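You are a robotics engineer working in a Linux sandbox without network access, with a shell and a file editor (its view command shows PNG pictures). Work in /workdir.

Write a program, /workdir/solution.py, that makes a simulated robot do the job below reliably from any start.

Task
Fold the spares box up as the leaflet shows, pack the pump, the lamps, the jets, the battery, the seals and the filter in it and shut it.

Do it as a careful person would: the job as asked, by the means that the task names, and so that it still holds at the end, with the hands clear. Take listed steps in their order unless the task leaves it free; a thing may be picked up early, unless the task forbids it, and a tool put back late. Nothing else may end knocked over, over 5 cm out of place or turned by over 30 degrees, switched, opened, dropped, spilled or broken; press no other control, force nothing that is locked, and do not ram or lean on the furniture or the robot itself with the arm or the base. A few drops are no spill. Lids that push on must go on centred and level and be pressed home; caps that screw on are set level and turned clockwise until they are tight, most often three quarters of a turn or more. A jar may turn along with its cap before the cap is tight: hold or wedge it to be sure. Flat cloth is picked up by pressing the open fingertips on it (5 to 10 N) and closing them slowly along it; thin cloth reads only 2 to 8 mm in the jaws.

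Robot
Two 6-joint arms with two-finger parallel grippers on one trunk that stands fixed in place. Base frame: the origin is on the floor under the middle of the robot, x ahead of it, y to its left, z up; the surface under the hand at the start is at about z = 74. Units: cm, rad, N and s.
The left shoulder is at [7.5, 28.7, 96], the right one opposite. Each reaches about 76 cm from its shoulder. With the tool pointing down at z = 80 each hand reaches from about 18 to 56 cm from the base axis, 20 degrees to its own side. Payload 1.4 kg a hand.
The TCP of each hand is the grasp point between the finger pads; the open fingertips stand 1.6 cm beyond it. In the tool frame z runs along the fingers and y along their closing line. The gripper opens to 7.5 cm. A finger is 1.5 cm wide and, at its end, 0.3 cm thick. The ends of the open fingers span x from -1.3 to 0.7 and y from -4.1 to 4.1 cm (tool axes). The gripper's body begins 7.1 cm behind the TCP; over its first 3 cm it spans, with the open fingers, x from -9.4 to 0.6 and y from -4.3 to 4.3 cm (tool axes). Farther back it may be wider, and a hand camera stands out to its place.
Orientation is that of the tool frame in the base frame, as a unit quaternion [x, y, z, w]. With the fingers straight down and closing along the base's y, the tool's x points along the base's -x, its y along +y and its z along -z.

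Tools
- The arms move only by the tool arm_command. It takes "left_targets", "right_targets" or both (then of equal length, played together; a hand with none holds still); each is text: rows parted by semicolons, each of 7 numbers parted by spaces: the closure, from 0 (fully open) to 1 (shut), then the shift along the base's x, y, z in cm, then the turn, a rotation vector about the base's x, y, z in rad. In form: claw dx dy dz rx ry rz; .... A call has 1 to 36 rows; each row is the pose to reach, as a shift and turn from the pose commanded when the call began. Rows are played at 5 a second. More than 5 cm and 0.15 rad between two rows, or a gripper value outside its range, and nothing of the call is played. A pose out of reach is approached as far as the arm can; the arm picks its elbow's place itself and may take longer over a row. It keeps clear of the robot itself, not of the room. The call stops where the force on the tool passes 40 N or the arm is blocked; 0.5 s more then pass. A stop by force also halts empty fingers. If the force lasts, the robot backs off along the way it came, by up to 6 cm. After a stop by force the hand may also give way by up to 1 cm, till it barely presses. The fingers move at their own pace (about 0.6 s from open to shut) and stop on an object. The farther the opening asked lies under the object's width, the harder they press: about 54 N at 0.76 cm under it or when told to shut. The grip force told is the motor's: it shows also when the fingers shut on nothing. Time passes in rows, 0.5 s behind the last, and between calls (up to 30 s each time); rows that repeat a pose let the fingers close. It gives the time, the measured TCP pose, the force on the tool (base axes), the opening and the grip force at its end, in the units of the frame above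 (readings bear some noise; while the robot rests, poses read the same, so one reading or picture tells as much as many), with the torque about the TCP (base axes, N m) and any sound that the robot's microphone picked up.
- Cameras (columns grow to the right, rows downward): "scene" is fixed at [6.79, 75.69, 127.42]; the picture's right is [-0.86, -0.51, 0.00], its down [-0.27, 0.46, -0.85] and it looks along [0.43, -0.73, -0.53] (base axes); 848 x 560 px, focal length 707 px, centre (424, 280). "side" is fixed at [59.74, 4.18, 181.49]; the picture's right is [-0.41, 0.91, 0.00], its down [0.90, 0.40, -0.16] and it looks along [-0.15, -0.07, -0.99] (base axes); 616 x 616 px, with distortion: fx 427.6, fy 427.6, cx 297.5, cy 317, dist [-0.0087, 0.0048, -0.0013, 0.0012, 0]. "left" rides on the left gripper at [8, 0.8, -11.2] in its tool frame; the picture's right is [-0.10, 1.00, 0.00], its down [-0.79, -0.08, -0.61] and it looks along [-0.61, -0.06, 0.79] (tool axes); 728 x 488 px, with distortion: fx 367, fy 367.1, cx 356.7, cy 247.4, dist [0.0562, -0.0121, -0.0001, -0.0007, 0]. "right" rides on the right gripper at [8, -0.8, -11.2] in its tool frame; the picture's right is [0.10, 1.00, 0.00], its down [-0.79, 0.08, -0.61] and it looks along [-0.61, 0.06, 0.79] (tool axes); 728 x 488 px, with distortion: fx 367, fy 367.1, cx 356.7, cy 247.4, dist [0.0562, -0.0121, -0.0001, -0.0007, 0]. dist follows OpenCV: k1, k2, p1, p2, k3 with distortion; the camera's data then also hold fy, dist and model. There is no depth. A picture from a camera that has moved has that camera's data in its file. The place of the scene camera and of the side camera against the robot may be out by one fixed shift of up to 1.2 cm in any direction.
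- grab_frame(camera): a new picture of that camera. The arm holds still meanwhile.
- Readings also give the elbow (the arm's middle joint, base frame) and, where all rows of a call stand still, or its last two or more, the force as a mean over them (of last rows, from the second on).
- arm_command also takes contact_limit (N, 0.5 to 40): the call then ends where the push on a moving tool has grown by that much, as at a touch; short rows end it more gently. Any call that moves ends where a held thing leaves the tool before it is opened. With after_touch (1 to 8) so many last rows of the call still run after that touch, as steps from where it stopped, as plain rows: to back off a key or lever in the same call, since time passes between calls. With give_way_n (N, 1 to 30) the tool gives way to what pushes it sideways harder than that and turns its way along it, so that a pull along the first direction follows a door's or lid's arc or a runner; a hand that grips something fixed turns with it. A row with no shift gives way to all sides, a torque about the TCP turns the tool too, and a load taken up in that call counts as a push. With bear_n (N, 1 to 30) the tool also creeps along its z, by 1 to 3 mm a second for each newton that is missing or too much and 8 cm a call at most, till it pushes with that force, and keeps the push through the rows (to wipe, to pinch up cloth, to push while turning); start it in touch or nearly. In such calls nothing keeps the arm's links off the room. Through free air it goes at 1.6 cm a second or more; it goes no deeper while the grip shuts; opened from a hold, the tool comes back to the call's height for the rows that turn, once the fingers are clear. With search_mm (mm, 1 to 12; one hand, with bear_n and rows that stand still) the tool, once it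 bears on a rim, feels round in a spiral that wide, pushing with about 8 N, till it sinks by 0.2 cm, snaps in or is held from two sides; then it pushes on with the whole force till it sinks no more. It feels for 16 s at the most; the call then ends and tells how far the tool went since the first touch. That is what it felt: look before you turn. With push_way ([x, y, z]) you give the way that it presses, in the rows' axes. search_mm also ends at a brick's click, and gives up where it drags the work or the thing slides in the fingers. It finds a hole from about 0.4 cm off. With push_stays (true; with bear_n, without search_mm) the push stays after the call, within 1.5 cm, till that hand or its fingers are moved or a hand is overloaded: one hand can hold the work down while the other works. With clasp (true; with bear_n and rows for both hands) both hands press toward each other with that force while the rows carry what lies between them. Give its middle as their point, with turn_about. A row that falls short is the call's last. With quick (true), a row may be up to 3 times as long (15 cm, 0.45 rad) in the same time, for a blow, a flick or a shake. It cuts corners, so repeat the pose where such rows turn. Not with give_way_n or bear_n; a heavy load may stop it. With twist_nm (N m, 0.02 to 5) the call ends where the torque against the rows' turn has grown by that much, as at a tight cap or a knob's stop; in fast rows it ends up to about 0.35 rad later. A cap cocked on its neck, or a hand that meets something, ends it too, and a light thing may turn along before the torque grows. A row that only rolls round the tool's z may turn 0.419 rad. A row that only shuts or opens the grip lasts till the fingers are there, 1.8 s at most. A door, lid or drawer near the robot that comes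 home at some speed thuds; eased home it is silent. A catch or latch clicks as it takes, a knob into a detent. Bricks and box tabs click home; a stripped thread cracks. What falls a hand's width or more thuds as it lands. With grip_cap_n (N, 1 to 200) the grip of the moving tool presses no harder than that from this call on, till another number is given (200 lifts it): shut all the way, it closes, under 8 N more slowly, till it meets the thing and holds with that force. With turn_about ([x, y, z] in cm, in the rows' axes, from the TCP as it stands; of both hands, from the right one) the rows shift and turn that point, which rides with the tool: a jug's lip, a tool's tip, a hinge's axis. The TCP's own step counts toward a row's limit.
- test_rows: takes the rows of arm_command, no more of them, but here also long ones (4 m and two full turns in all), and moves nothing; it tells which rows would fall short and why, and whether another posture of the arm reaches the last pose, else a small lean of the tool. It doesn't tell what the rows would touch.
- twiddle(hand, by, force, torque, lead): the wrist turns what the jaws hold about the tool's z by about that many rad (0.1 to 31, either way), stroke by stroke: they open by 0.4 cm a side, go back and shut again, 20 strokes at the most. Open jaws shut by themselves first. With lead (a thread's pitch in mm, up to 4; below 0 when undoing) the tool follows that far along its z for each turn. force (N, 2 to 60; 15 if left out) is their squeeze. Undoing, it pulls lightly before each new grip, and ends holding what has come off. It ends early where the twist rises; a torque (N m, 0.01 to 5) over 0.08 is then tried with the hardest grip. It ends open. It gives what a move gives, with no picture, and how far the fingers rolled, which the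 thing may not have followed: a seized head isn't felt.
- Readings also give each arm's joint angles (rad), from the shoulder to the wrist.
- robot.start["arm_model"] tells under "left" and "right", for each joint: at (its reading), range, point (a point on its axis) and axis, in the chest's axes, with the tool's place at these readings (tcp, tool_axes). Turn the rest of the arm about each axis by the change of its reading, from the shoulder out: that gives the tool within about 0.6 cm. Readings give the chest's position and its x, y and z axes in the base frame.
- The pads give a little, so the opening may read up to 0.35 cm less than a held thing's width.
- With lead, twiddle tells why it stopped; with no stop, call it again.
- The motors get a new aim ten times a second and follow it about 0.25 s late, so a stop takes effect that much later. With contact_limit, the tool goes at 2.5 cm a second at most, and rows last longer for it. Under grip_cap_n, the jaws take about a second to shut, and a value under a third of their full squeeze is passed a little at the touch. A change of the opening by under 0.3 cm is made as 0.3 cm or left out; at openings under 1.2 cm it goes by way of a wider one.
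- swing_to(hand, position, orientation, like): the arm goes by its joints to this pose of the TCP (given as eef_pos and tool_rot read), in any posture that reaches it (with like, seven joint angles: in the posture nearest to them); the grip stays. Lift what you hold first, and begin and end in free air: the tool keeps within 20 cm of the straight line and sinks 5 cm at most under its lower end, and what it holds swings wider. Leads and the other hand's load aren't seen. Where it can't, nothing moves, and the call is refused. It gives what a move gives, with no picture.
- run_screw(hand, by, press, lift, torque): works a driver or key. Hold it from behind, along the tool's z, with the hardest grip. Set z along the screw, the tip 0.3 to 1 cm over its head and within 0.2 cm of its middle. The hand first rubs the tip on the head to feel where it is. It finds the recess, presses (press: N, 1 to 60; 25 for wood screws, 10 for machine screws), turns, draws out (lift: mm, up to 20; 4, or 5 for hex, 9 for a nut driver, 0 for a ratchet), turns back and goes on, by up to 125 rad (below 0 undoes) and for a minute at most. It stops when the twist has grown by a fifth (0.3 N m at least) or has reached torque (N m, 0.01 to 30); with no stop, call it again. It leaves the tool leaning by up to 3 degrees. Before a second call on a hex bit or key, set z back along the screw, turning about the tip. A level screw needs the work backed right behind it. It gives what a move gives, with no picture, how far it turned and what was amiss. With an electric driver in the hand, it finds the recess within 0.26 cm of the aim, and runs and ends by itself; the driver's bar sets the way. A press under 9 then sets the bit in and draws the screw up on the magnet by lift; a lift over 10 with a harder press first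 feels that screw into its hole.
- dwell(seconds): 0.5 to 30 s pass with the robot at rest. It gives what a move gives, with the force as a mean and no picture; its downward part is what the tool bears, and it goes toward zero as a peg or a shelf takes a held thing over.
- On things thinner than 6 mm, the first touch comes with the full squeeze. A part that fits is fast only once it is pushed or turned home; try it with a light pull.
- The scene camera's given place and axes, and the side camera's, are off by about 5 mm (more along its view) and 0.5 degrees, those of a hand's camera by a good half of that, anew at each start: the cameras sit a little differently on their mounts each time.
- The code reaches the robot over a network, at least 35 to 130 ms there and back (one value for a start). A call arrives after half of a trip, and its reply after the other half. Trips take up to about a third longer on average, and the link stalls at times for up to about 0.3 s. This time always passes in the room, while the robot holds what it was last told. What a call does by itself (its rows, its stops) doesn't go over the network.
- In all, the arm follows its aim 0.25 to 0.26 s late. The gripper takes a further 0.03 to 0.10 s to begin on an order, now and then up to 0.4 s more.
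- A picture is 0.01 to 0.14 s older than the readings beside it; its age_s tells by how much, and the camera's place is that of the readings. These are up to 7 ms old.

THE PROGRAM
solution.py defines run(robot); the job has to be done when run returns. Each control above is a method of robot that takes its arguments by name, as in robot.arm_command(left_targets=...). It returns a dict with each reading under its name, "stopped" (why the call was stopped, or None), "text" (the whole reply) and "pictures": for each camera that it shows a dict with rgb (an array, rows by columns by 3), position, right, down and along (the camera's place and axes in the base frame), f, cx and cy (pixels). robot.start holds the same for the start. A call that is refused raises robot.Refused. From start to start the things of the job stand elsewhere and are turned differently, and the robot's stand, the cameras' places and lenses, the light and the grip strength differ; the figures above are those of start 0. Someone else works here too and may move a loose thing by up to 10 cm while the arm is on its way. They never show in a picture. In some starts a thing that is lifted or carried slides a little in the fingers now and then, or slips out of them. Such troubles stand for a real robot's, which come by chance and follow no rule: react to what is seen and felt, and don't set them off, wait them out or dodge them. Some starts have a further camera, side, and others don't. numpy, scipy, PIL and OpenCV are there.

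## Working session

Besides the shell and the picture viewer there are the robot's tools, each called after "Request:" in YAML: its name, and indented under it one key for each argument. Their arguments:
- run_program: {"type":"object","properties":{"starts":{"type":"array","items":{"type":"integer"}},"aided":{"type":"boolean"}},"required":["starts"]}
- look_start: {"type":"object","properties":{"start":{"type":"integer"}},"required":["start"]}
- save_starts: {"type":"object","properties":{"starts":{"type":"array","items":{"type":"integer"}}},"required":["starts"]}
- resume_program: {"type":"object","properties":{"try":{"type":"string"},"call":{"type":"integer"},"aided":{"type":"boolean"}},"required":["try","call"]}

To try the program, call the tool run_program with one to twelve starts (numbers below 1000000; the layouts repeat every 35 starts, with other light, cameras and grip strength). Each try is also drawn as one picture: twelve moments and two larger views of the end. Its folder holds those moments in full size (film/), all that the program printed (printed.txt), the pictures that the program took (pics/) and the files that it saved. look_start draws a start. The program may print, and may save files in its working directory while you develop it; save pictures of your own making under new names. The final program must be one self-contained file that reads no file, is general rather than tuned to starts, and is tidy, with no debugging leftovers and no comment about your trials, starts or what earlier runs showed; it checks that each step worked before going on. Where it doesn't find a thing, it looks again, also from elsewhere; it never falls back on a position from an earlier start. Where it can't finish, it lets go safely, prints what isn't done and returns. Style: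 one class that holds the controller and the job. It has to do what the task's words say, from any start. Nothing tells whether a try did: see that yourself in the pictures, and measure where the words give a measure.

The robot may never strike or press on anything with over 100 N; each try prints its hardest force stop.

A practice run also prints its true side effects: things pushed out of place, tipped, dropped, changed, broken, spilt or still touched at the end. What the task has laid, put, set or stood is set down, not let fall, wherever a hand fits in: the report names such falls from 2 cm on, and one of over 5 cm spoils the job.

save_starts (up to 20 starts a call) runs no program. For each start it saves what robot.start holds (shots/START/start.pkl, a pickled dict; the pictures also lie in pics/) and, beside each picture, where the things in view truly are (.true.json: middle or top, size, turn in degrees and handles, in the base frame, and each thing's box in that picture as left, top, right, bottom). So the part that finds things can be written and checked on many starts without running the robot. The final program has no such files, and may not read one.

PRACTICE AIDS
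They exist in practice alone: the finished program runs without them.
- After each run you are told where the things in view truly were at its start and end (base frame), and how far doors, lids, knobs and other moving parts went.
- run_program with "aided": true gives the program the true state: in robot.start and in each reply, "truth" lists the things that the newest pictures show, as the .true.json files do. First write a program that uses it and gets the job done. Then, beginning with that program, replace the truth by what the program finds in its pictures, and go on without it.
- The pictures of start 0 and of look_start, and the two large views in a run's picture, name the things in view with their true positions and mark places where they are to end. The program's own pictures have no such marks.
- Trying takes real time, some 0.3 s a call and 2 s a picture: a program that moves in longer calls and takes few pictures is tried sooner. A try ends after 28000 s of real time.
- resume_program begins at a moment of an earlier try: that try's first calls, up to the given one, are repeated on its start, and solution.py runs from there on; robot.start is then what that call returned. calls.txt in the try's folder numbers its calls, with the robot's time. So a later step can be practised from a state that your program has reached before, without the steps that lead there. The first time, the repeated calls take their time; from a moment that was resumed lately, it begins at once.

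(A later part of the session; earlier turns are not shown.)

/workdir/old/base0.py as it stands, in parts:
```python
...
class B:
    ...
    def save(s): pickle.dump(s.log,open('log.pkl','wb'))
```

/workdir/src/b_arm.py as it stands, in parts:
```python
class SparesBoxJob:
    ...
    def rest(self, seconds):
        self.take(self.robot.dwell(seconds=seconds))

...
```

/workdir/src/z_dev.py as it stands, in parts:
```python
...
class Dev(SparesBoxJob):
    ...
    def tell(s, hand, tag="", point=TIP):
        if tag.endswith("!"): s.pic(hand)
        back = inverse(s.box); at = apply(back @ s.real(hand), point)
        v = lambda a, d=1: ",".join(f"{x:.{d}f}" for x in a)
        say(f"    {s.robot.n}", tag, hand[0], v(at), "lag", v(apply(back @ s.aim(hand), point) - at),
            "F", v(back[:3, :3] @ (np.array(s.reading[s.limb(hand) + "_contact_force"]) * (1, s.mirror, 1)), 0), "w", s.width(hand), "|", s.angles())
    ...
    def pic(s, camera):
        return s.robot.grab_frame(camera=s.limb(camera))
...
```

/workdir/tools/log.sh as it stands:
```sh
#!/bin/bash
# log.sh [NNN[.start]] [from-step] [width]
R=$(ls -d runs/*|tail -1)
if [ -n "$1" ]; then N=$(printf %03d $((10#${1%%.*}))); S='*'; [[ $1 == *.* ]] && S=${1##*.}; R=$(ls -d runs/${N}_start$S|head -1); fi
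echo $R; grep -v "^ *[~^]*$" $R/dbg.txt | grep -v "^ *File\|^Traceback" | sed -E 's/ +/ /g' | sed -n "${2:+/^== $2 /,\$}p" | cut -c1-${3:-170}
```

```bash
cd /workdir && python3 tools/sum.py 098 && tools/log.sh 098.8 20 220 | head -80
```

```text
# 098_start11 | 0@0: T 16.9 -64. 59.6 m1 box 29.97 -7.67 6.69 | 1@48: pu>T fi>T | 2@73: p SL SL p p p b b | 3@172: | 4@199: p p p [STOP] b b | 5@252: | 6@268: t R (k, k) | 7@316: | 8@334: | 9@344: p p [blk] p p b b | 10@412: p [STOP] p p b cy b | 11@488: p cy p L | 12@546: U | 13@560: pu | 14@576: la>T la | 15@601: je je s? | 16@636: ba | 17@651: se | 18@666: fi | 19@681: | 20@687: D U | 21@724:
# 098_start13 | 0@0: T 26.9 -64.4 59.6 m-1 box 41.43 -6.77 11.12 | 1@48: pu>T se>T fi>T | 2@90: p SL SL p p b | 3@167: | 4@184: p p p p b | 5@243: cy | 6@272: t R (k, k) | 7@320: 
    ! withdraw: a back ear doesn't stay in
 | 8@387: | 9@397: p p p b cy | 10@457: p cy p p p p b | 11@537: p p L | 12@587: U | 13@601: pu | 14@618: la | 15@635: je>T je | 16@668: ba>T ba | 17@703: se | 18@719: fi | 19@738: s? 
    ! withdraw: the jets isn't to be seen
 s? 
   <run_path>.Unfinished: the jets isn't to be seen
# 098_start15 | 0@0: T 15.7 -68.8 54.4 m1 box  34.14 -16.48 -2.75 | 1@48: pu>T je>T se>T | 2@84: p SL SL p p p p b b | 3@201: | 4@220: p [STOP] p p [STOP] b b | 5@280: | 6@300: t R (k, k) [reach] | 7@349: cy [reach] | 8@380: | 9@390: p p p [STOP] p b | 10@455: p p p p b cy | 11@528: p cy p L | 12@595: U | 13@611: pu | 14@632: la>T la | 15@665: je | 16@683: 
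    ! withdraw: there is no way to take the battery
 =>T 
   <run_path>.Unfinished: there is no way to take the battery
# 098_start21 | 0@0: T 32.9 -48. 71.2 m1 box 50.27 6.16 32.78 | 1@48: se>T 
    ! withdraw: there is no way to take the filter
 =>T 
   <run_path>.Unfinished: there is no way to take the filter
# 098_start26 | 0@0: T 32.9 -52.4 70.4 m1 box 48.72 8.62 19.86 | 1@48: pu>T je>T ba>T | 2@91: p SL p p [STOP] [reach] b b | 3@172: | 4@188: p cy p p b cy b | 5@267: | 6@283: t R (k, k) | 7@332: cy | 8@358: | 9@368: p p p b | 10@412: p cy p p b cy | 11@487: p cy p L | 12@548: U | 13@562: pu pu | 14@593: la | 15@610: je | 16@628: ba | 17@644: se | 18@658: fi>T fi | 19@688: | 20@694: D U | 21@731:
# 098_start31 | 0@0: T 22.5 -68.4 54.  m-1 box 39.46 -6.05 39.79 | 1@48: pu>T ba>T se>T fi>T | 2@102: p SL 
    ! withdraw: the left hand can't reach the end of the blank
 p SL 
   <run_path>.Unfinished: the left hand can't reach the end of the blank
# 098_start34 | 0@0: T 32.1 -35.2 65.6 m1 box 50.25 -4.97 -13.99 | 1@48: la>T je>T | 2@72: p SL p p p b | 3@145: | 4@162: p cy p p b cy | 5@230: | 6@249: t R (k, k) | 7@300: cy | 8@326: | 9@336: p p p b | 10@383: p p p b cy | 11@444: p cy p L | 12@508: U | 13@522: pu | 14@539: la | 15@554: je | 16@570: ba | 17@587: se | 18@602: fi | 19@617: | 20@623: D U | 21@657:
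# 098_start8 | 0@0: T 21.3 -65.2 59.2 m1 box 44.12 -9.42 43.23 | 1@48: pu>T la>T fi>T | 2@90: p SL [blk] [STOP] [STOP] p p p p b b | 3@197: cy | 4@224: p [STOP] p [STOP] p [STOP] p b cy b | 5@308: | 6@326: t R (k, k) | 7@377: cy | 8@405: | 9@415: p p p p p cy b | 10@497: p p [STOP] [STOP] p p p [STOP] p b cy | 11@589: p cy p L | 12@649: U | 13@663: pu | 14@681: la | 15@700: je | 16@717: ba | 17@737: se | 18@753: fi | 19@772: | 20@778: D U | 21@819:
runs/098_start8
== 20 shutting the lid call 778 t 1262
 778 t=1262 lower_lid
 778 t=1262 push_back_up
 779 look r (39.1,-0.3,-3) sh 0.86,0.79/234 dr -0.0,-0.2,0.3 err -1.0,-1.0,-1.5 top=90(84) inner=90(95) 
 786 look l (39.2,-0.4,-3) sh 0.62,0.68/197 dr -0.1,-0.0,-0.2 err -0.9,-1.1,-1.3 top=90(84) inner=90(95) 
 795 look r (39.2,-0.1,-4) sh 0.63,0.81/176 dr 0.0,0.4,-0.1 err -0.9,-0.8,-1.9 top=90(84) inner=90(95) lid=71(73) 
 798 look r (39.2,0.1,-4) sh 0.61,0.81/179 dr 0.1,0.1,0.5 err -0.9,-0.6,-1.9 top=90(84) inner=90(95) lid=59(63) B-=86(90) 
 817 look l (39.2,0.5,-4) sh 0.72,0.83/286 dr -0.0,-0.3,-0.6 err -0.9,-0.1,-1.6 top=90(84) back=93(87) lid=82(88) B+=85(90) B-=85(89) cpu 4.0
== 21 end call 819 t 1316
```

```bash
cd /workdir && ls runs/098_start8 runs/098_start8/film | head -60; tail -30 runs/098_start8/printed.txt; cat src/z_dev.py
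```

```text
runs/098_start8:
calls.txt
ck_0.pkl
ck_1.pkl
ck_10.pkl
ck_11.pkl
ck_12.pkl
ck_13.pkl
ck_14.pkl
ck_15.pkl
ck_16.pkl
ck_17.pkl
ck_18.pkl
ck_19.pkl
ck_2.pkl
ck_20.pkl
ck_21.pkl
ck_3.pkl
ck_4.pkl
ck_5.pkl
ck_6.pkl
ck_7.pkl
ck_8.pkl
ck_9.pkl
ck_end.pkl
dbg.txt
film
film.png
pics
printed.txt
shots.pkl
solution.py

runs/098_start8/film:
00_0s.png
01_191s.png
02_472s.png
03_686s.png
04_797s.png
05_934s.png
06_994s.png
07_1046s.png
08_1123s.png
09_1247s.png
10_1272s.png
11_1323s.png

# ======================================================================= development only
import pickle, base64, zlib, time, traceback, sys
np.set_printoptions(precision=2, suppress=True, linewidth=200)
_dbg = open("dbg.txt", "w")
def say(*a):
    print(*[round(float(x), 2) if isinstance(x, (float, np.floating)) else x for x in a], file=_dbg, flush=True)

KEYS = {"right side": ("side", 1), "left side": ("side", -1), "right front ear": ("front ear", 1), "left front ear": ("front ear", -1),
        "right back ear": ("back ear", 1), "left back ear": ("back ear", -1), "front wall": "front", "wall top": "top", "inner wall": "inner",
        "back wall": "back", "lid": "lid", "lid flap": "flap", "right lid wing": ("wing", 1), "left lid wing": ("wing", -1)}
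def short(k):
    return k if isinstance(k, str) else {"side": "S", "front ear": "F", "back ear": "B", "wing": "W"}[k[0]] + "+-"[k[1] < 0]

class Spy:
    def __init__(s, robot, n=0):
        s._r, s.n, s.start, s.Refused, s.grabs, s.t = robot, n, robot.start, robot.Refused, 0, 0
        s.truth = {t["name"]: t for t in robot.start.get("truth", [])}
        s.fresh = set(s.truth)
    def __getattr__(s, name):
        f = getattr(s._r, name)
        def call(**kw):
            s.n += 1
            try:
                r = f(**kw)
            except s.Refused as e:
                say("REFUSED", name, e); raise
            s.t = r.get("t", s.t)
            if name == "grab_frame":
                s.grabs += 1
                s.truth.update({t["name"]: t for t in r.get("truth", [])})
                s.fresh |= {t["name"] for t in r.get("truth", [])}
            else:
                s.fresh = set()
            for l in r["text"].split("\n"):
                if any(w in l for w in ("sound", "click", "hear", "thud", "short", "out of reach")): say("   !", s.n, l[:200])
            if r.get("stopped") and "contact_limit" not in kw: say("   ! stopped", s.n, s.where(), r["stopped"][:110])
            return r
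        return call
    def where(s):
        f, names = sys._getframe(), []
        while f:
            if f.f_code.co_name not in ("call", "where", "play", "move", "move_both", "logged"): names.append(f.f_code.co_name)
            f = f.f_back
        return "<".join(names[:3])

def traced(name):
    def logged(s, *a, **k):
        say(f" {s.robot.n} t={s.robot.t:.0f} {name}", *[short(x) for x in a if isinstance(x, (str, tuple)) and isinstance(x[0], str)])
        return getattr(SparesBoxJob, name)(s, *a, **k)
    return logged

class Dev(SparesBoxJob):
    SKIP = ("robot", "shots")
    def __init__(s, robot, state=None):
        s.done = 0
        if state is None:
            super().__init__(Spy(robot))
        else:
            d = pickle.loads(zlib.decompress(base64.b64decode(state)))
            s.robot = Spy(robot, d.pop("_n")); s.working = (); s.locked = (); s.__dict__.update(d)
            if s.done > 6:
                s.locked = [name for name in CREASES if _lineage(name)[-1] != "back" and name[0] != "back ear"]
                s.folds.update(dict.fromkeys(s.locked, 90.0))
        s.shots = []
    def state(s):
        d = {k: v for k, v in s.__dict__.items() if k not in s.SKIP}
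        d["reading"] = {k: v for k, v in s.reading.items() if k not in ("pictures", "truth")}
        d["_n"] = s.robot.n
        return pickle.dumps(d)
    def ck(s, name):
        open(f"ck_{name}.pkl", "wb").write(s.state())
    def true_box(s):
        b = s.robot.truth["spares box"]
        f = pose((*b["centre"][:2], TABLE), rot("z", b["yaw"]))
        return f if s.mirror > 0 else s.mirrored(f) @ pose(rotation=rot("z", 180))
    def true_folds(s, fresh=True):
        d = {KEYS[k[11:]]: t["now"] for k, t in s.robot.truth.items() if "now" in t and (k in s.robot.fresh or not fresh)}
        return {k if isinstance(k, str) else (k[0], k[1] * s.mirror): v for k, v in d.items()}
    def angles(s):
        return " ".join(f"{short(k)}={v:.0f}" for k, v in s.true_folds().items() if abs(v) > 0.5)
    def tell(s, hand, tag="", point=TIP):
        if tag.endswith("!"): s.pic(hand)
        back = inverse(s.box); at = apply(back @ s.real(hand), point)
        v = lambda a, d=1: ",".join(f"{x:.{d}f}" for x in a)
        say(f"    {s.robot.n}", tag, hand[0], v(at), "lag", v(apply(back @ s.aim(hand), point) - at),
            "F", v(back[:3, :3] @ (np.array(s.reading[s.limb(hand) + "_contact_force"]) * (1, s.mirror, 1)), 0), "w", s.width(hand), "|", s.angles())
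    verbose = ()
    def play(s, rows, **options):
        r = super().play(rows, **options)
        f, names = sys._getframe(), []
        while f:
            if f.f_code.co_name not in ("play", "move", "move_both", "logged"): names.append((f.f_code.co_name, f.f_lineno))
            f = f.f_back
        if names[0][0] in s.verbose:
            s.pic(s.eye or list(rows)[0])
            for hand in rows: s.tell(hand, "%s:%d" % names[0])
        return r
    eye = None
    def pic(s, camera):
        return s.robot.grab_frame(camera=s.limb(camera))
    def track(s, views):
        s.fit = super().track(views)
        if s.fit["share"] < 0.5: say("    weak fit", s.fit["share"], s.fit["hits"])
        return s.fit
    def look(s, hand):
        unsure = s.working
        shot = {"n": s.robot.n, "grab": s.robot.grabs, "call": ("look", hand, *unsure), "state": s.state()}
        s.shots.append(shot); c = time.process_time()
        views = super().look(hand)
        line = f"  {shot['n']} look {hand[0]} ({s.box[0,3]:.1f},{s.box[1,3]:.1f},{heading(s.box):.0f}) sh {s.fit['first share']:.2f},{s.fit['share']:.2f}/{s.fit['hits']}"
        tip = apply(s.real(hand), TIP); d = tip - apply(inverse(s.drift[hand]), tip)
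        line += f" dr {d[0]:.1f},{d[1]:.1f},{d[2]:.1f}"
        true = s.true_folds(); shot["true"] = true
        if "spares box" in s.robot.fresh:
            e = gap(s.box, s.true_box()); shot["true box"] = s.true_box()
            line += f" err {e[0]:.1f},{e[1]:.1f},{np.degrees(e[5]):.1f}"
        names = [k for k in CREASES if k in unsure or abs(true.get(k, s.folds[k]) - s.folds[k]) > 4 or (k in ("top", "inner") and "front" in unsure) or (k == "lid" and "back" in unsure)]
        say(line, *[f"{short(k)}={s.folds[k]:.0f}" + (f"({true[k]:.0f})" if k in true else "") for k in names], f"cpu {time.process_time() - c:.1f}" * (time.process_time() - c > 4))
        return views
    def carton_error(s, name):
        c, t = s.cartons[name], s.robot.truth.get(name)
        text = f"{name}({c['pose'][0,3]:.1f},{c['pose'][1,3]:.1f}) m{c['misfit']:.2f}" + " edge" * (c["size"] != CARTONS[name][0])
        if t and name in s.robot.fresh:
            text += f" e({c['pose'][0,3] - t['centre'][0]:.1f},{c['pose'][1,3] - s.mirror * t['centre'][1]:.1f},{wrap(heading(c['pose']) - s.mirror * t['yaw'], 180):.0f})"
        return text
    def note_cartons(s, views, names=CARTONS):
        s.shots.append({"n": s.robot.n, "grab": s.robot.grabs - len(views), "call": ("note", [v["camera"] for v in views], list(names)), "state": s.state()})
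        seen = super().note_cartons(views, names)
        say(f"  {s.robot.n} see", *[s.carton_error(n) if n in seen else n + "?" for n in names])
        return seen
    def calibrate(s, sightings):
        r = super().calibrate(sightings)
        say("  calib", len(sightings), "res", np.linalg.norm(r, axis=1).round(1), "lens", *[s.lens_error[h][:3, 3] for h in HANDS])
        return r
    def find_table(s, views):
        r = super().find_table(views); say("  table", np.array(r), "mirror", s.mirror, "box", s.box[:2, 3], heading(s.box)); return r
    def close_in(s, name, into_box):
        p = super().close_in(name, into_box)
        say(f"  plan {name} {p['hand']} lean {np.degrees(np.arccos(min(1, -p['grip'][2, 2]))):.0f} span {p['span']:.1f} open {p['opening']:.1f} goal", p["goal"][:2, 3], "in" * s.in_box(p["goal"]))
        return p
    def steps(s):
        for k, (title, step) in enumerate(super().steps()):
            if k >= s.done:
                if k >= s.last: return
                s.done = k; s.ck(k); say(f"== {k} {title} call {s.robot.n} t {s.robot.t:.0f}")
                yield title, step
    last = 99
    def withdraw(s):
        if sys.exc_info()[1]: say("  ! withdraw:", sys.exc_info()[1])
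        super().withdraw()
    def exp(s):
        for title, step in s.steps():
            s.attempt(step)
        s.done += 1; s.ck(s.done); say(f"== {s.done} end call {s.robot.n} t {s.robot.t:.0f}")
        if s.last == 99: s.withdraw()
for _n in ("pry", "bend", "tilt", "roll_front", "slide", "carry", "lift_lid", "push_back_up", "lower_lid", "search"):
    setattr(Dev, _n, traced(_n))
```

View /workdir/runs/098_start8/film.png

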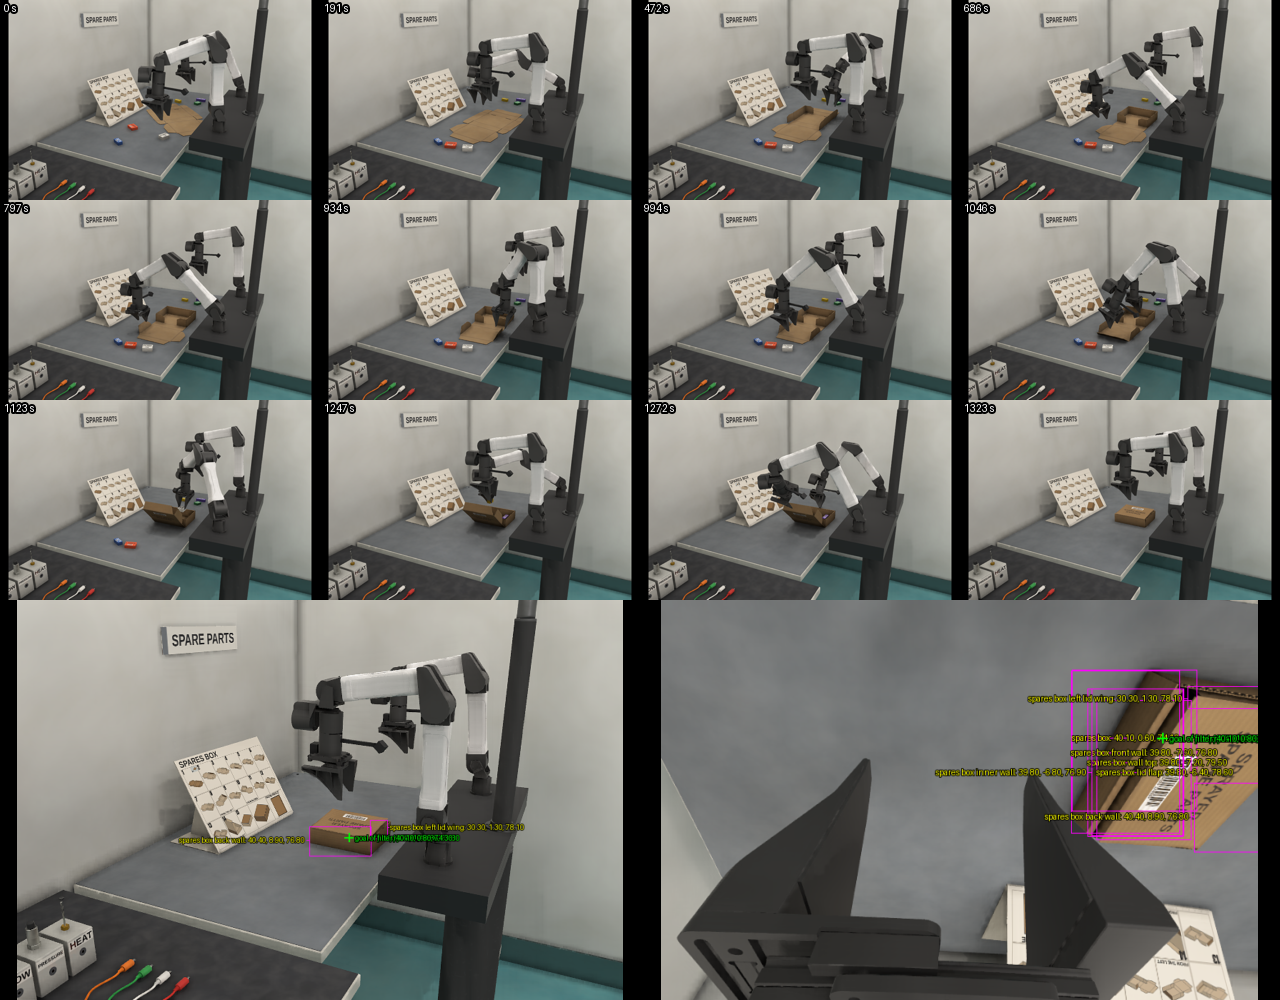

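```bash
cd /workdir && ls runs/098_start8/pics | tail -8; tail -45 runs/098_start8/calls.txt | cut -c1-200; for r in 096_start0 096_start3 096_start4 096_start20 096_start22 098_start11 098_start26 098_start34; do echo $r; grep look runs/$r/dbg.txt | tail -1; done
```

```text
829_right.json
829_right.png
830_scene.json
830_scene.png
848_left.json
848_left.png
849_scene.json
849_scene.png
776 1261.5 s arm_command
777 1261.6 s grab_frame
778 1261.8 s grab_frame
779 1264.3 s arm_command
780 1264.4 s grab_frame
781 1264.6 s grab_frame
782 1265.6 s arm_command
783 1266.5 s arm_command
784 1267.3 s arm_command
785 1269.1 s arm_command
786 1271.2 s arm_command
787 1271.4 s grab_frame
788 1271.5 s grab_frame
789 1273.1 s arm_command
790 1274.5 s arm_command
791 1276.7 s arm_command
792 1279.3 s arm_command
793 1281.4 s arm_command
794 1283.0 s arm_command
795 1284.0 s arm_command
796 1284.1 s grab_frame
797 1284.2 s grab_frame
798 1286.0 s arm_command
799 1286.0 s grab_frame
800 1286.2 s grab_frame
801 1288.3 s arm_command
802 1289.1 s arm_command
803 1290.0 s arm_command
804 1290.8 s arm_command
805 1291.8 s arm_command
806 1292.8 s arm_command
807 1293.8 s arm_command
808 1294.8 s arm_command
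809 1295.8 s arm_command
810 1297.3 s arm_command
811 1298.4 s arm_command
812 1300.8 s arm_command
813 1302.2 s arm_command
814 1307.8 s dwell
815 1311.2 s arm_command
816 1313.7 s arm_command
817 1316.3 s dwell
818 1316.3 s grab_frame
819 1316.5 s grab_frame
820 1322.9 s arm_command
096_start0
  675 look l (39.4,0.0,-4) sh 0.68/324 dr -0.0,-0.1,-0.1 err -0.3,0.2,0.0 back=91(88) lid=87(95) B-=85(90) 
096_start3
  762 look l (38.9,1.1,-4) sh 0.74/295 dr 0.0,0.2,-0.2 err 0.2,0.3,0.2 back=98(88) lid=81(95) 
096_start4
  695 look l (39.4,-0.7,-4) sh 0.75/343 dr -0.1,-0.1,0.0 err -0.2,-0.1,0.6 back=85(88) lid=93(95) B+=85(90) 
096_start20
  730 look l (40.9,0.1,-4) sh 0.76/306 dr 0.1,-0.0,-0.3 err 0.5,0.5,0.4 back=90(88) lid=89(94) B+=83(90) B-=84(90) 
096_start22
  773 look l (40.9,-0.3,-4) sh 0.75/334 dr 0.0,-0.1,-0.3 err -0.1,0.8,0.6 top=90(86) back=88(88) lid=90(95) W+=82(88) 
098_start11
  721 look l (39.2,-0.2,-5) sh 0.51,0.73/327 dr -0.1,-0.3,-0.2 err 0.6,-0.3,0.1 back=87(88) lid=90(95) B+=83(90) B-=85(90) 
098_start26
  728 look l (41.0,0.4,-4) sh 0.45,0.61/255 dr -0.2,0.4,-0.1 err -0.1,1.2,-0.2 top=90(86) back=96(88) lid=83(94) B+=84(90) B-=85(90) 
098_start34
  655 look l (40.1,-0.3,-4) sh 0.53,0.74/365 dr 0.2,-0.1,-0.5 err -0.5,0.6,0.3 back=91(88) lid=87(95) B+=84(90) W-=93(88) B-=85(90) 
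```

```bash
cd /workdir && cat tools/rep.py | head -80; cat tools/build.py
```

```text
"""replay helpers: load(run, ck) -> job ; shot(run, n) -> job ready to repeat the look at call n"""
import sys,os,json,glob,pickle,numpy as np,cv2
from PIL import Image
os.chdir('/workdir/tmp')
np.set_printoptions(precision=2,suppress=True,linewidth=200)
exec(''.join(open(f).read() for f in sorted(glob.glob('/workdir/src/[a-h]_*.py'))))
def rdir(run):
    n,_,st=str(run).partition('.');return glob.glob('/workdir/runs/%03d_start%s'%(int(n),st or '*'))[0]
class Tape:
    class Refused(Exception): pass
    def __init__(s,run,k=0):
        R=rdir(run);n=pickle.load(open(R+'/shots.pkl','rb'))['grabs']
        F=sorted(glob.glob(R+'/pics/*.png'),key=lambda f:int(f.split('/')[-1].split('_')[0]))
        s.files=F[len(F)-n:];s.k=k
        st=int(R.split('start')[-1]);p=f'/workdir/shots/{st}/start.pkl'
        if os.path.exists(p): s.start=pickle.load(open(p,'rb'))
    def grab_frame(s,camera):
        f=s.files[s.k];s.k+=1;assert f.endswith(camera+'.png'),(f,camera)
        d=json.load(open(f[:-4]+'.json'));d['rgb']=np.array(Image.open(f).convert('RGB'));return {'pictures':{camera:d}}
    def arm_command(s,**k): raise RuntimeError('would move')
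def restore(raw,robot):
    s=SparesBoxJob.__new__(SparesBoxJob);s.__dict__.update(pickle.loads(raw));s.robot=robot;return s
def load(run,ck='end'): return restore(open(f'{rdir(run)}/ck_{ck}.pkl','rb').read(),Tape(run))
def shots(run): return pickle.load(open(rdir(run)+'/shots.pkl','rb'))['shots']
def shot(run,n):
    h=[h for h in shots(run) if h['n']==n][0]
    return restore(h['state'],Tape(run,h['grab'])),h
def overlay(s,v,box,folds):
    im=v['rgb'][...,::-1].astype(np.uint8).copy()
    im[v['clear']<0.5]=im[v['clear']<0.5]//2+np.array([60,0,0],np.uint8)
    e=s.outline(v,box,folds)
    if len(e['pixels']):
        st,_=s.edge_strength(v,e,2);st=st.max(1)
        for p,f,k in zip(e['pixels'],e['free'],st):
            cv2.circle(im,(int(round(p[0])),int(round(p[1]))),2 if v['camera'] in HANDS else 1,((0,255,0) if k>0.2 else (0,0,255)) if f else ((255,255,0) if k>0.13 else (255,0,255)),-1)
    return im
def side_by_side(ims,name='m'):
    h=max(i.shape[0] for i in ims)
    cv2.imwrite(f'/workdir/tmp/{name}.png',np.hstack([cv2.copyMakeBorder(i,0,h-i.shape[0],0,0,0) for i in ims]))
if __name__=='__main__':
    s,h=shot(sys.argv[1],int(sys.argv[2]));kind,hand,*unsure=h['call']
    s.drift[hand]=np.eye(4);views=[s.view(c) for c in (hand,'scene')]
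    s.working=tuple(unsure);f=s.track(views);print(unsure,f['share'],f['hits'],f['box'][:2,3],heading(f['box']),'true',h.get('true box',np.eye(4))[:2,3])
    print({k:(round(s.folds[k]),round(v),h.get('true',{}).get(k)) for k,v in f['folds'].items() if abs(v)>3 or k in unsure})
    side_by_side([overlay(s,v,f['box'],f['folds']) for v in views])
"""build.py [exp.py|- [ck.pkl|RUN:STEP] [last=N]] : no args -> the final program"""
import sys,glob,base64,zlib,pickle
parts=sorted(glob.glob('src/[a-h]_*.py'))
txt=''.join(open(f).read() for f in parts)
args=[a for a in sys.argv[1:] if '=' not in a];opts=[a for a in sys.argv[1:] if '=' in a]
if args:
    txt+=open('src/z_dev.py').read()
    st=None
    if len(args)>1:
        f=args[1]
        raw=None
        if ':' in f:
            r,k=f.split(':');r,_,sn=r.partition('.');R=glob.glob(f'runs/{int(r):03d}_start{sn or "*"}')[0];f=R+f'/ck_{k}.pkl'
            if k[0]=='@': raw=[h for h in pickle.load(open(R+'/shots.pkl','rb'))['shots'] if h['n']==int(k[1:])][0]['state']
        raw=raw or open(f,'rb').read();st=base64.b64encode(zlib.compress(raw)).decode();print('resume',f.split('/ck')[0],'call',pickle.loads(raw)['_n'])
    txt+='\nSTATE = %r\n'%st+(open(args[0]).read() if args[0]!='-' else 'class Exp(Dev): pass\n')
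    txt+=''.join(f'Exp.{o}\n' for o in opts)
    txt+='''
def run(robot):
    s = Exp(robot, STATE)
    try:
        s.exp()
    except Exception:
        say("".join(traceback.format_exc().splitlines(True)[-14:])); print(traceback.format_exc()[-150:])
    s.ck('end')
    pickle.dump({"grabs": s.robot.grabs, "shots": s.shots}, open("shots.pkl", "wb"))
'''
else:
    txt+='\n\ndef run(robot):\n    SparesBoxJob(robot).run()\n'
open('solution.py','w').write(txt);compile(txt,'solution.py','exec');print(len(txt.split('\n')),'lines')
```

```bash
cd /workdir && python3 - <<'E'
from PIL import Image
import glob
ims=[]
for r in ('098_start8','098_start26'):
    F=sorted(glob.glob(f'runs/{r}/pics/*.png'),key=lambda f:int(f.split('/')[-1].split('_')[0]))
    a=Image.open(F[-2]).convert('RGB');b=Image.open(F[-1]).convert('RGB')
    print(F[-2:],a.size,b.size)
    ims.append((a,b))
W=Image.new('RGB',(1500,1000))
for k,(a,b) in enumerate(ims):
    W.paste(a.resize((728,488)),(0,500*k)); 
    w,h=b.size
    W.paste(b.resize((740,488)),(740,500*k))
W.save('tmp/m.png')
E
```

```text
['runs/098_start8/pics/848_left.png', 'runs/098_start8/pics/849_scene.png'] (728, 488) (848, 560)
['runs/098_start26/pics/762_left.png', 'runs/098_start26/pics/763_scene.png'] (728, 488) (848, 560)
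```

View /workdir/tmp/m.png

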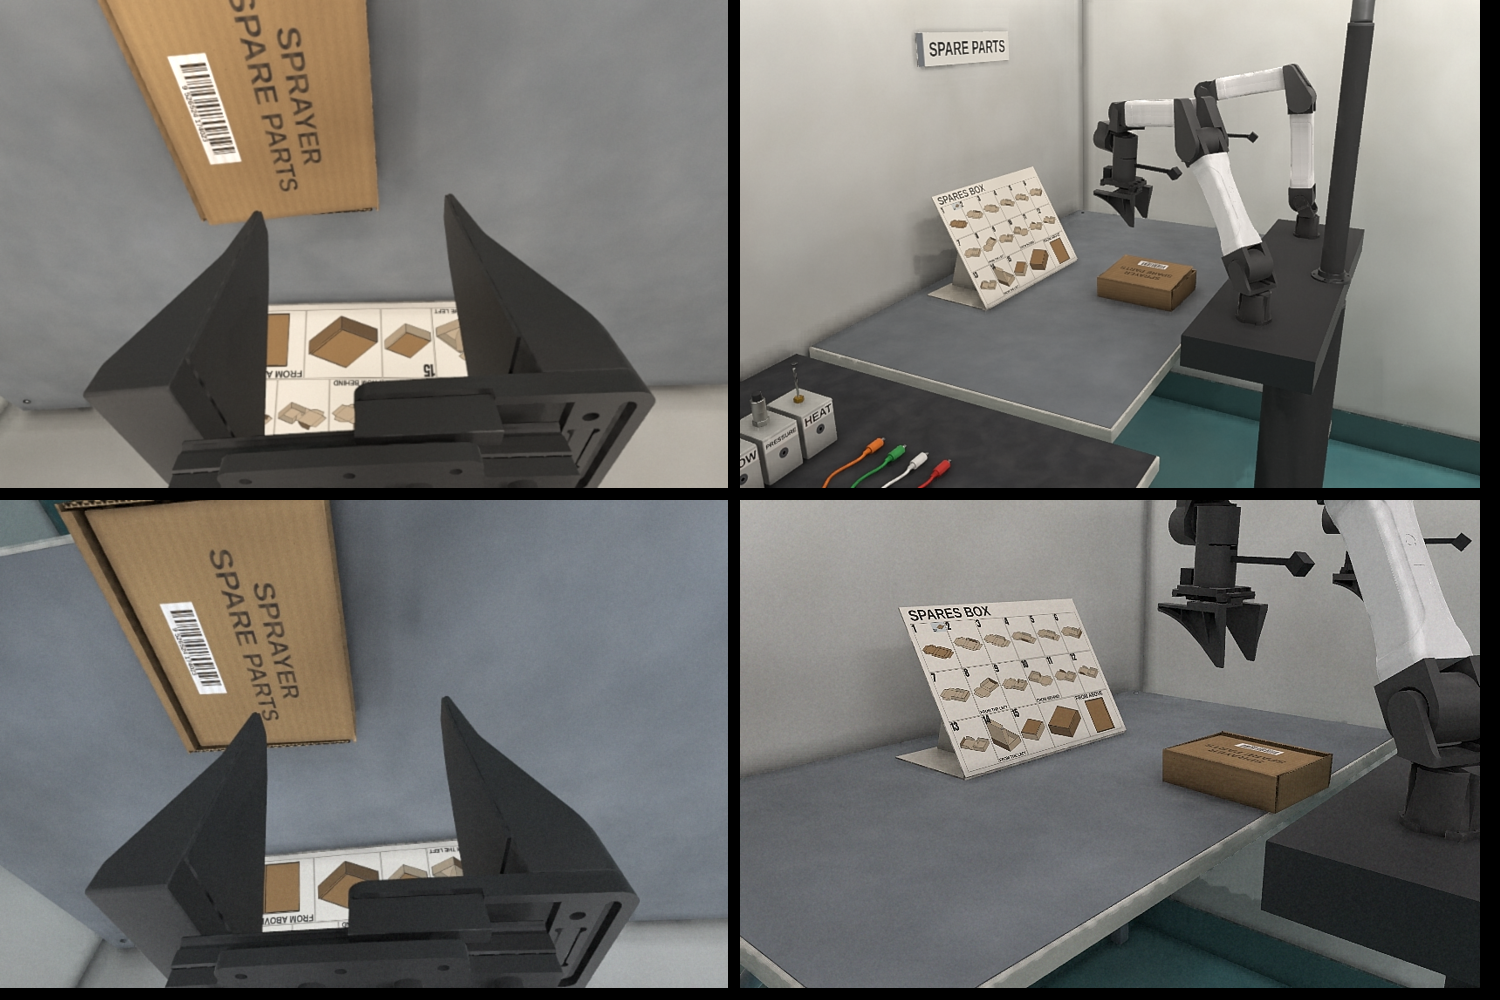

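```bash
cd /workdir && mkdir -p old/ctx13a && cp src/*.py old/ctx13a/ && cat > exp/z2.py <<'E'
class Exp(Dev):
    def tuck_flap(s):
        super().tuck_flap()
        s.pic("scene"); s.pic("left"); s.tell("left", "held")
    def exp(s):
        super().exp()
        for k in range(3):
            s.rest(10); s.pic("scene"); s.tell("left", "later")
E
python3 tools/build.py exp/z2.py 98.8:20 'verbose=("tuck_flap","shut_lid")' 'eye="scene"'
```

```text
resume runs/098_start8 call 778
2101 lines
```

Request:
resume_program:
  try: "runs/098_start8"
  call: 778
  aided: true

```text
start 8: the program ran to its end; ended at 1354 s after 58 calls; force stops 8, the hardest at 58 N; side effects: none; picture: runs/099_start8/film.png
truly, at the start (base frame, cm): spares box middle [45.0, -8.5, 74.1], turned 45.0 degrees; pump middle [35.8, 27.3, 75.0], turned -117.0 degrees; spares box inside top [44.9, -8.4, 74.3], turned 45.0 degrees; lamps middle [57.7, 23.5, 74.8], turned 148.0 degrees; jets middle [55.0, 43.0, 74.9], turned 149.0 degrees; battery middle [36.5, -42.8, 75.0], turned 2.0 degrees; seals middle [36.7, -34.8, 74.8], turned -116.0 degrees; filter middle [51.2, -32.6, 75.0], turned 167.0 degrees; spares box left side middle [35.9, -17.6, 74.1], turned to 0.0 degrees (shut 90.0, open 0.0); spares box left front ear middle [43.6, -25.2, 74.1], turned to -0.0 degrees (shut 90.0, open 0.0); spares box left back ear middle [28.3, -10.0, 74.1], turned to 0.0 degrees (shut 90.0, open 0.0); spares box front wall middle [52.7, -16.2, 74.1], turned to -0.0 degrees (shut 90.0, open 0.0); spares box wall top middle [54.8, -18.3, 74.1], turned to -0.0 degrees (shut 90.0, open 0.0); spares box inner wall middle [56.9, -20.4, 74.1], turned to -0.0 degrees (shut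 90.0, open 0.0); spares box back wall middle [37.3, -0.9, 74.1], turned to -0.0 degrees (shut 90.0, open 0.0); spares box left lid wing middle [21.5, -1.7, 74.1], turned to 0.0 degrees (shut 90.0, open 0.0)
truly, at the end (base frame, cm): spares box middle [40.1, 0.7, 74.1], turned -2.0 degrees; pump middle [34.5, 5.1, 75.3], turned 88.0 degrees; spares box inside top [40.1, 0.9, 74.3], turned -2.0 degrees; lamps middle [40.3, 4.7, 75.1], turned 88.0 degrees; jets middle [45.8, 3.7, 75.2], turned 87.0 degrees; battery middle [34.4, -2.6, 75.3], turned 88.0 degrees; seals middle [40.5, -3.5, 75.1], turned -92.0 degrees; spares box wall top middle [39.8, -7.2, 79.5], turned to 84.0 degrees (shut 90.0, open 0.0); spares box left front ear middle [32.5, -6.8, 76.9], turned to 89.6 degrees (shut 90.0, open 0.0); spares box lid flap middle [39.8, -6.3, 78.6], turned to 90.7 degrees (shut 90.0, open 0.0); spares box left back ear middle [33.2, 8.8, 76.9], turned to 89.4 degrees (shut 90.0, open 0.0); spares box front wall middle [39.7, -7.5, 76.8], turned to 89.5 degrees (shut 90.0, open 0.0); spares box inner wall middle [39.8, -6.8, 76.9], turned to 95.2 degrees (shut 90.0, open 0.0); spares box back wall middle [40.4, 9.0, 76.8], turned to 87.2 degrees (shut 90.0, open 0.0); spares box right front ear middle [46.9, -7.4, 76.8], turned to 89.6 degrees (shut 90.0, open 0.0); spares box left lid wing middle [30.3, 1.4, 78.1], turned to 87.8 degrees (shut 90.0, open 0.0)
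truly, parts that move: spares box left side turns from 90 (shut) to 0 (open) degrees: 0 at the start, 0 to 142.9 on the way, 88.9 at the end; spares box left front ear turns from 90 (shut) to 0 (open) degrees: -0 at the start, -14.3 to 152.3 on the way, 89.6 at the end; spares box left back ear turns from 90 (shut) to 0 (open) degrees: 0 at the start, -14.5 to 153 on the way, 89.4 at the end; spares box front wall turns from 90 (shut) to 0 (open) degrees: -0 at the start, -0 to 90.6 on the way, 89.5 at the end; spares box wall top turns from 90 (shut) to 0 (open) degrees: -0 at the start, -0.1 to 98.6 on the way, 84 at the end; spares box inner wall turns from 90 (shut) to 0 (open) degrees: -0 at the start, -0.2 to 110 on the way, 95.2 at the end; spares box back wall turns from 90 (shut) to 0 (open) degrees: -0 at the start, -1.6 to 90.5 on the way, 87.2 at the end; spares box left lid wing turns from 90 (shut) to 0 (open) degrees: 0 at the start, 0 to 147.8 on the way, 87.8 at the end
```

```bash
cd /workdir && tools/log.sh 099.8 20 230 | sed 's/F[+-]=9[0-9] //g; s/F[+-]=89 //g; s/S[+-]=8[0-9] //g; s/front=[0-9]* //; s/top=[0-9]* //; s/inner=[0-9]* //'; ls runs/099_start8/pics | tail -22
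```

```text
runs/099_start8
== 20 shutting the lid call 778 t 0
 778 t=0 lower_lid
 778 t=0 push_back_up
 779 look r (39.2,-0.4,-3) sh 0.87,0.79/234 dr -0.1,-0.2,0.3 err -0.9,-1.1,-1.5 top=90(84) inner=90(95) 
 785 look l (39.2,-0.4,-3) sh 0.63,0.69/201 dr -0.1,-0.0,-0.2 err -0.9,-1.1,-1.3 top=90(84) inner=90(95) 
 794 look r (39.2,0.0,-4) sh 0.56,0.80/169 dr 0.1,0.2,0.1 err -0.9,-0.7,-1.9 top=90(84) inner=90(95) lid=76(78) 
 797 look r (39.2,0.1,-4) sh 0.61,0.81/181 dr 0.2,0.2,0.2 err -0.9,-0.6,-1.9 top=90(84) inner=90(95) lid=64(66) B-=85(90) 
 801 tuck_flap:1668 r -0.2,-10.0,11.7 lag 0.2,0.2,0.2 F -0,-1,-0 w 0.32 | flap=59 lid=66 back=89 B-=90 W-=87
 804 tuck_flap:1670 r 0.1,-8.7,10.6 lag -0.1,0.0,-0.3 F 3,-0,-1 w 0.32 | flap=59 lid=66 back=89 B-=90 W-=87
 806 tuck_flap:1673 l 0.1,3.3,7.9 lag -0.1,0.3,0.2 F -2,2,2 w 7.25 | flap=62 lid=67 back=89 B-=90 W-=87
 806 tuck_flap:1673 r 0.0,-8.6,9.7 lag -0.0,0.3,0.1 F 0,-1,1 w 0.32 | flap=62 lid=67 back=89 B-=90 W-=87
 808 tuck_flap:1673 l 0.1,3.3,7.9 lag -0.1,0.3,0.2 F -1,2,2 w 7.26 | flap=75 lid=69 back=89
 808 tuck_flap:1673 r -0.0,-8.1,8.6 lag 0.0,0.3,0.0 F -1,-1,2 w 0.32 | flap=75 lid=69 back=89
 810 tuck_flap:1673 l -0.0,3.3,7.6 lag 0.0,0.3,0.3 F -0,3,3 w 7.27 | flap=90 lid=76 back=86
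 810 tuck_flap:1673 r 0.1,-6.9,8.0 lag -0.1,0.0,-0.2 F -2,-4,3 w 0.31 | flap=90 lid=76 back=86
 812 tuck_flap:1673 l 0.0,3.1,7.2 lag -0.0,0.2,0.3 F -2,2,4 w 7.26 | flap=94 lid=79 back=86
 812 tuck_flap:1673 r 0.1,-7.0,6.8 lag -0.1,-0.1,-0.3 F -0,-3,1 w 0.31 | flap=94 lid=79 back=86
 814 tuck_flap:1673 l 0.1,3.0,6.9 lag -0.1,0.2,0.2 F -2,3,6 w 7.26 | flap=101 lid=82 back=87
 814 tuck_flap:1673 r 0.3,-6.7,5.9 lag -0.3,-0.5,-0.7 F -1,-2,2 w 0.16 | flap=101 lid=82 back=87
 816 tuck_flap:1673 l 0.1,3.0,6.6 lag -0.1,0.1,0.2 F -3,3,6 w 7.25 | flap=101 lid=82 back=87
 816 tuck_flap:1673 r 0.2,-6.8,5.7 lag -0.2,-0.6,-1.3 F -1,-3,3 w 0.16 | flap=101 lid=82 back=87
 818 tuck_flap:1676 l 0.2,2.9,6.3 lag -0.2,0.1,0.1 F -0,0,9 w 7.24 | B+=90 flap=92 lid=85 back=87 B-=89
 818 tuck_flap:1676 r -0.3,-12.6,8.7 lag 0.3,0.0,0.3 F -0,-0,-1 w 0.2 | B+=90 flap=92 lid=85 back=87 B-=89
 820 tuck_flap:1677 l 0.2,3.0,6.0 lag -0.3,0.0,-0.3 F -1,1,17 w 7.25 | B+=90 flap=91 lid=88 back=87 B-=89
 823 held l 0.2,3.0,6.0 lag -0.3,0.0,-0.3 F -1,2,16 w 7.25 | B+=90 flap=91 lid=88 back=87 B-=89
 825 shut_lid:1686 l -0.0,8.1,21.2 lag -0.1,-0.0,0.5 F -1,0,-2 w 7.25 | flap=91 lid=88 W-=88
 827 look l (39.1,0.6,-4) sh 0.70,0.82/282 dr -0.0,-0.3,-0.6 err -1.0,-0.1,-1.5 top=90(84) back=93(87) lid=82(88) B+=85(90) B-=85(89) 
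== 21 end call 829 t 1315
 832 later l -10.8,28.9,24.4 lag -0.2,-0.1,0.1 F -0,-0,1 w 7.25 | flap=91 back=87 B-=89
 834 later l -10.8,28.9,24.4 lag -0.2,-0.1,0.1 F 0,0,-0 w 7.25 | flap=91 back=87 B-=89
 836 later l -10.8,28.9,24.4 lag -0.2,-0.1,0.1 F -0,1,0 w 7.25 | flap=91 back=87 B-=89
876_scene.json
876_scene.png
878_scene.json
878_scene.png
880_scene.json
880_scene.png
882_scene.json
882_scene.png
883_left.json
883_left.png
885_scene.json
885_scene.png
888_left.json
888_left.png
889_scene.json
889_scene.png
892_scene.json
892_scene.png
894_scene.json
894_scene.png
896_scene.json
896_scene.png
```

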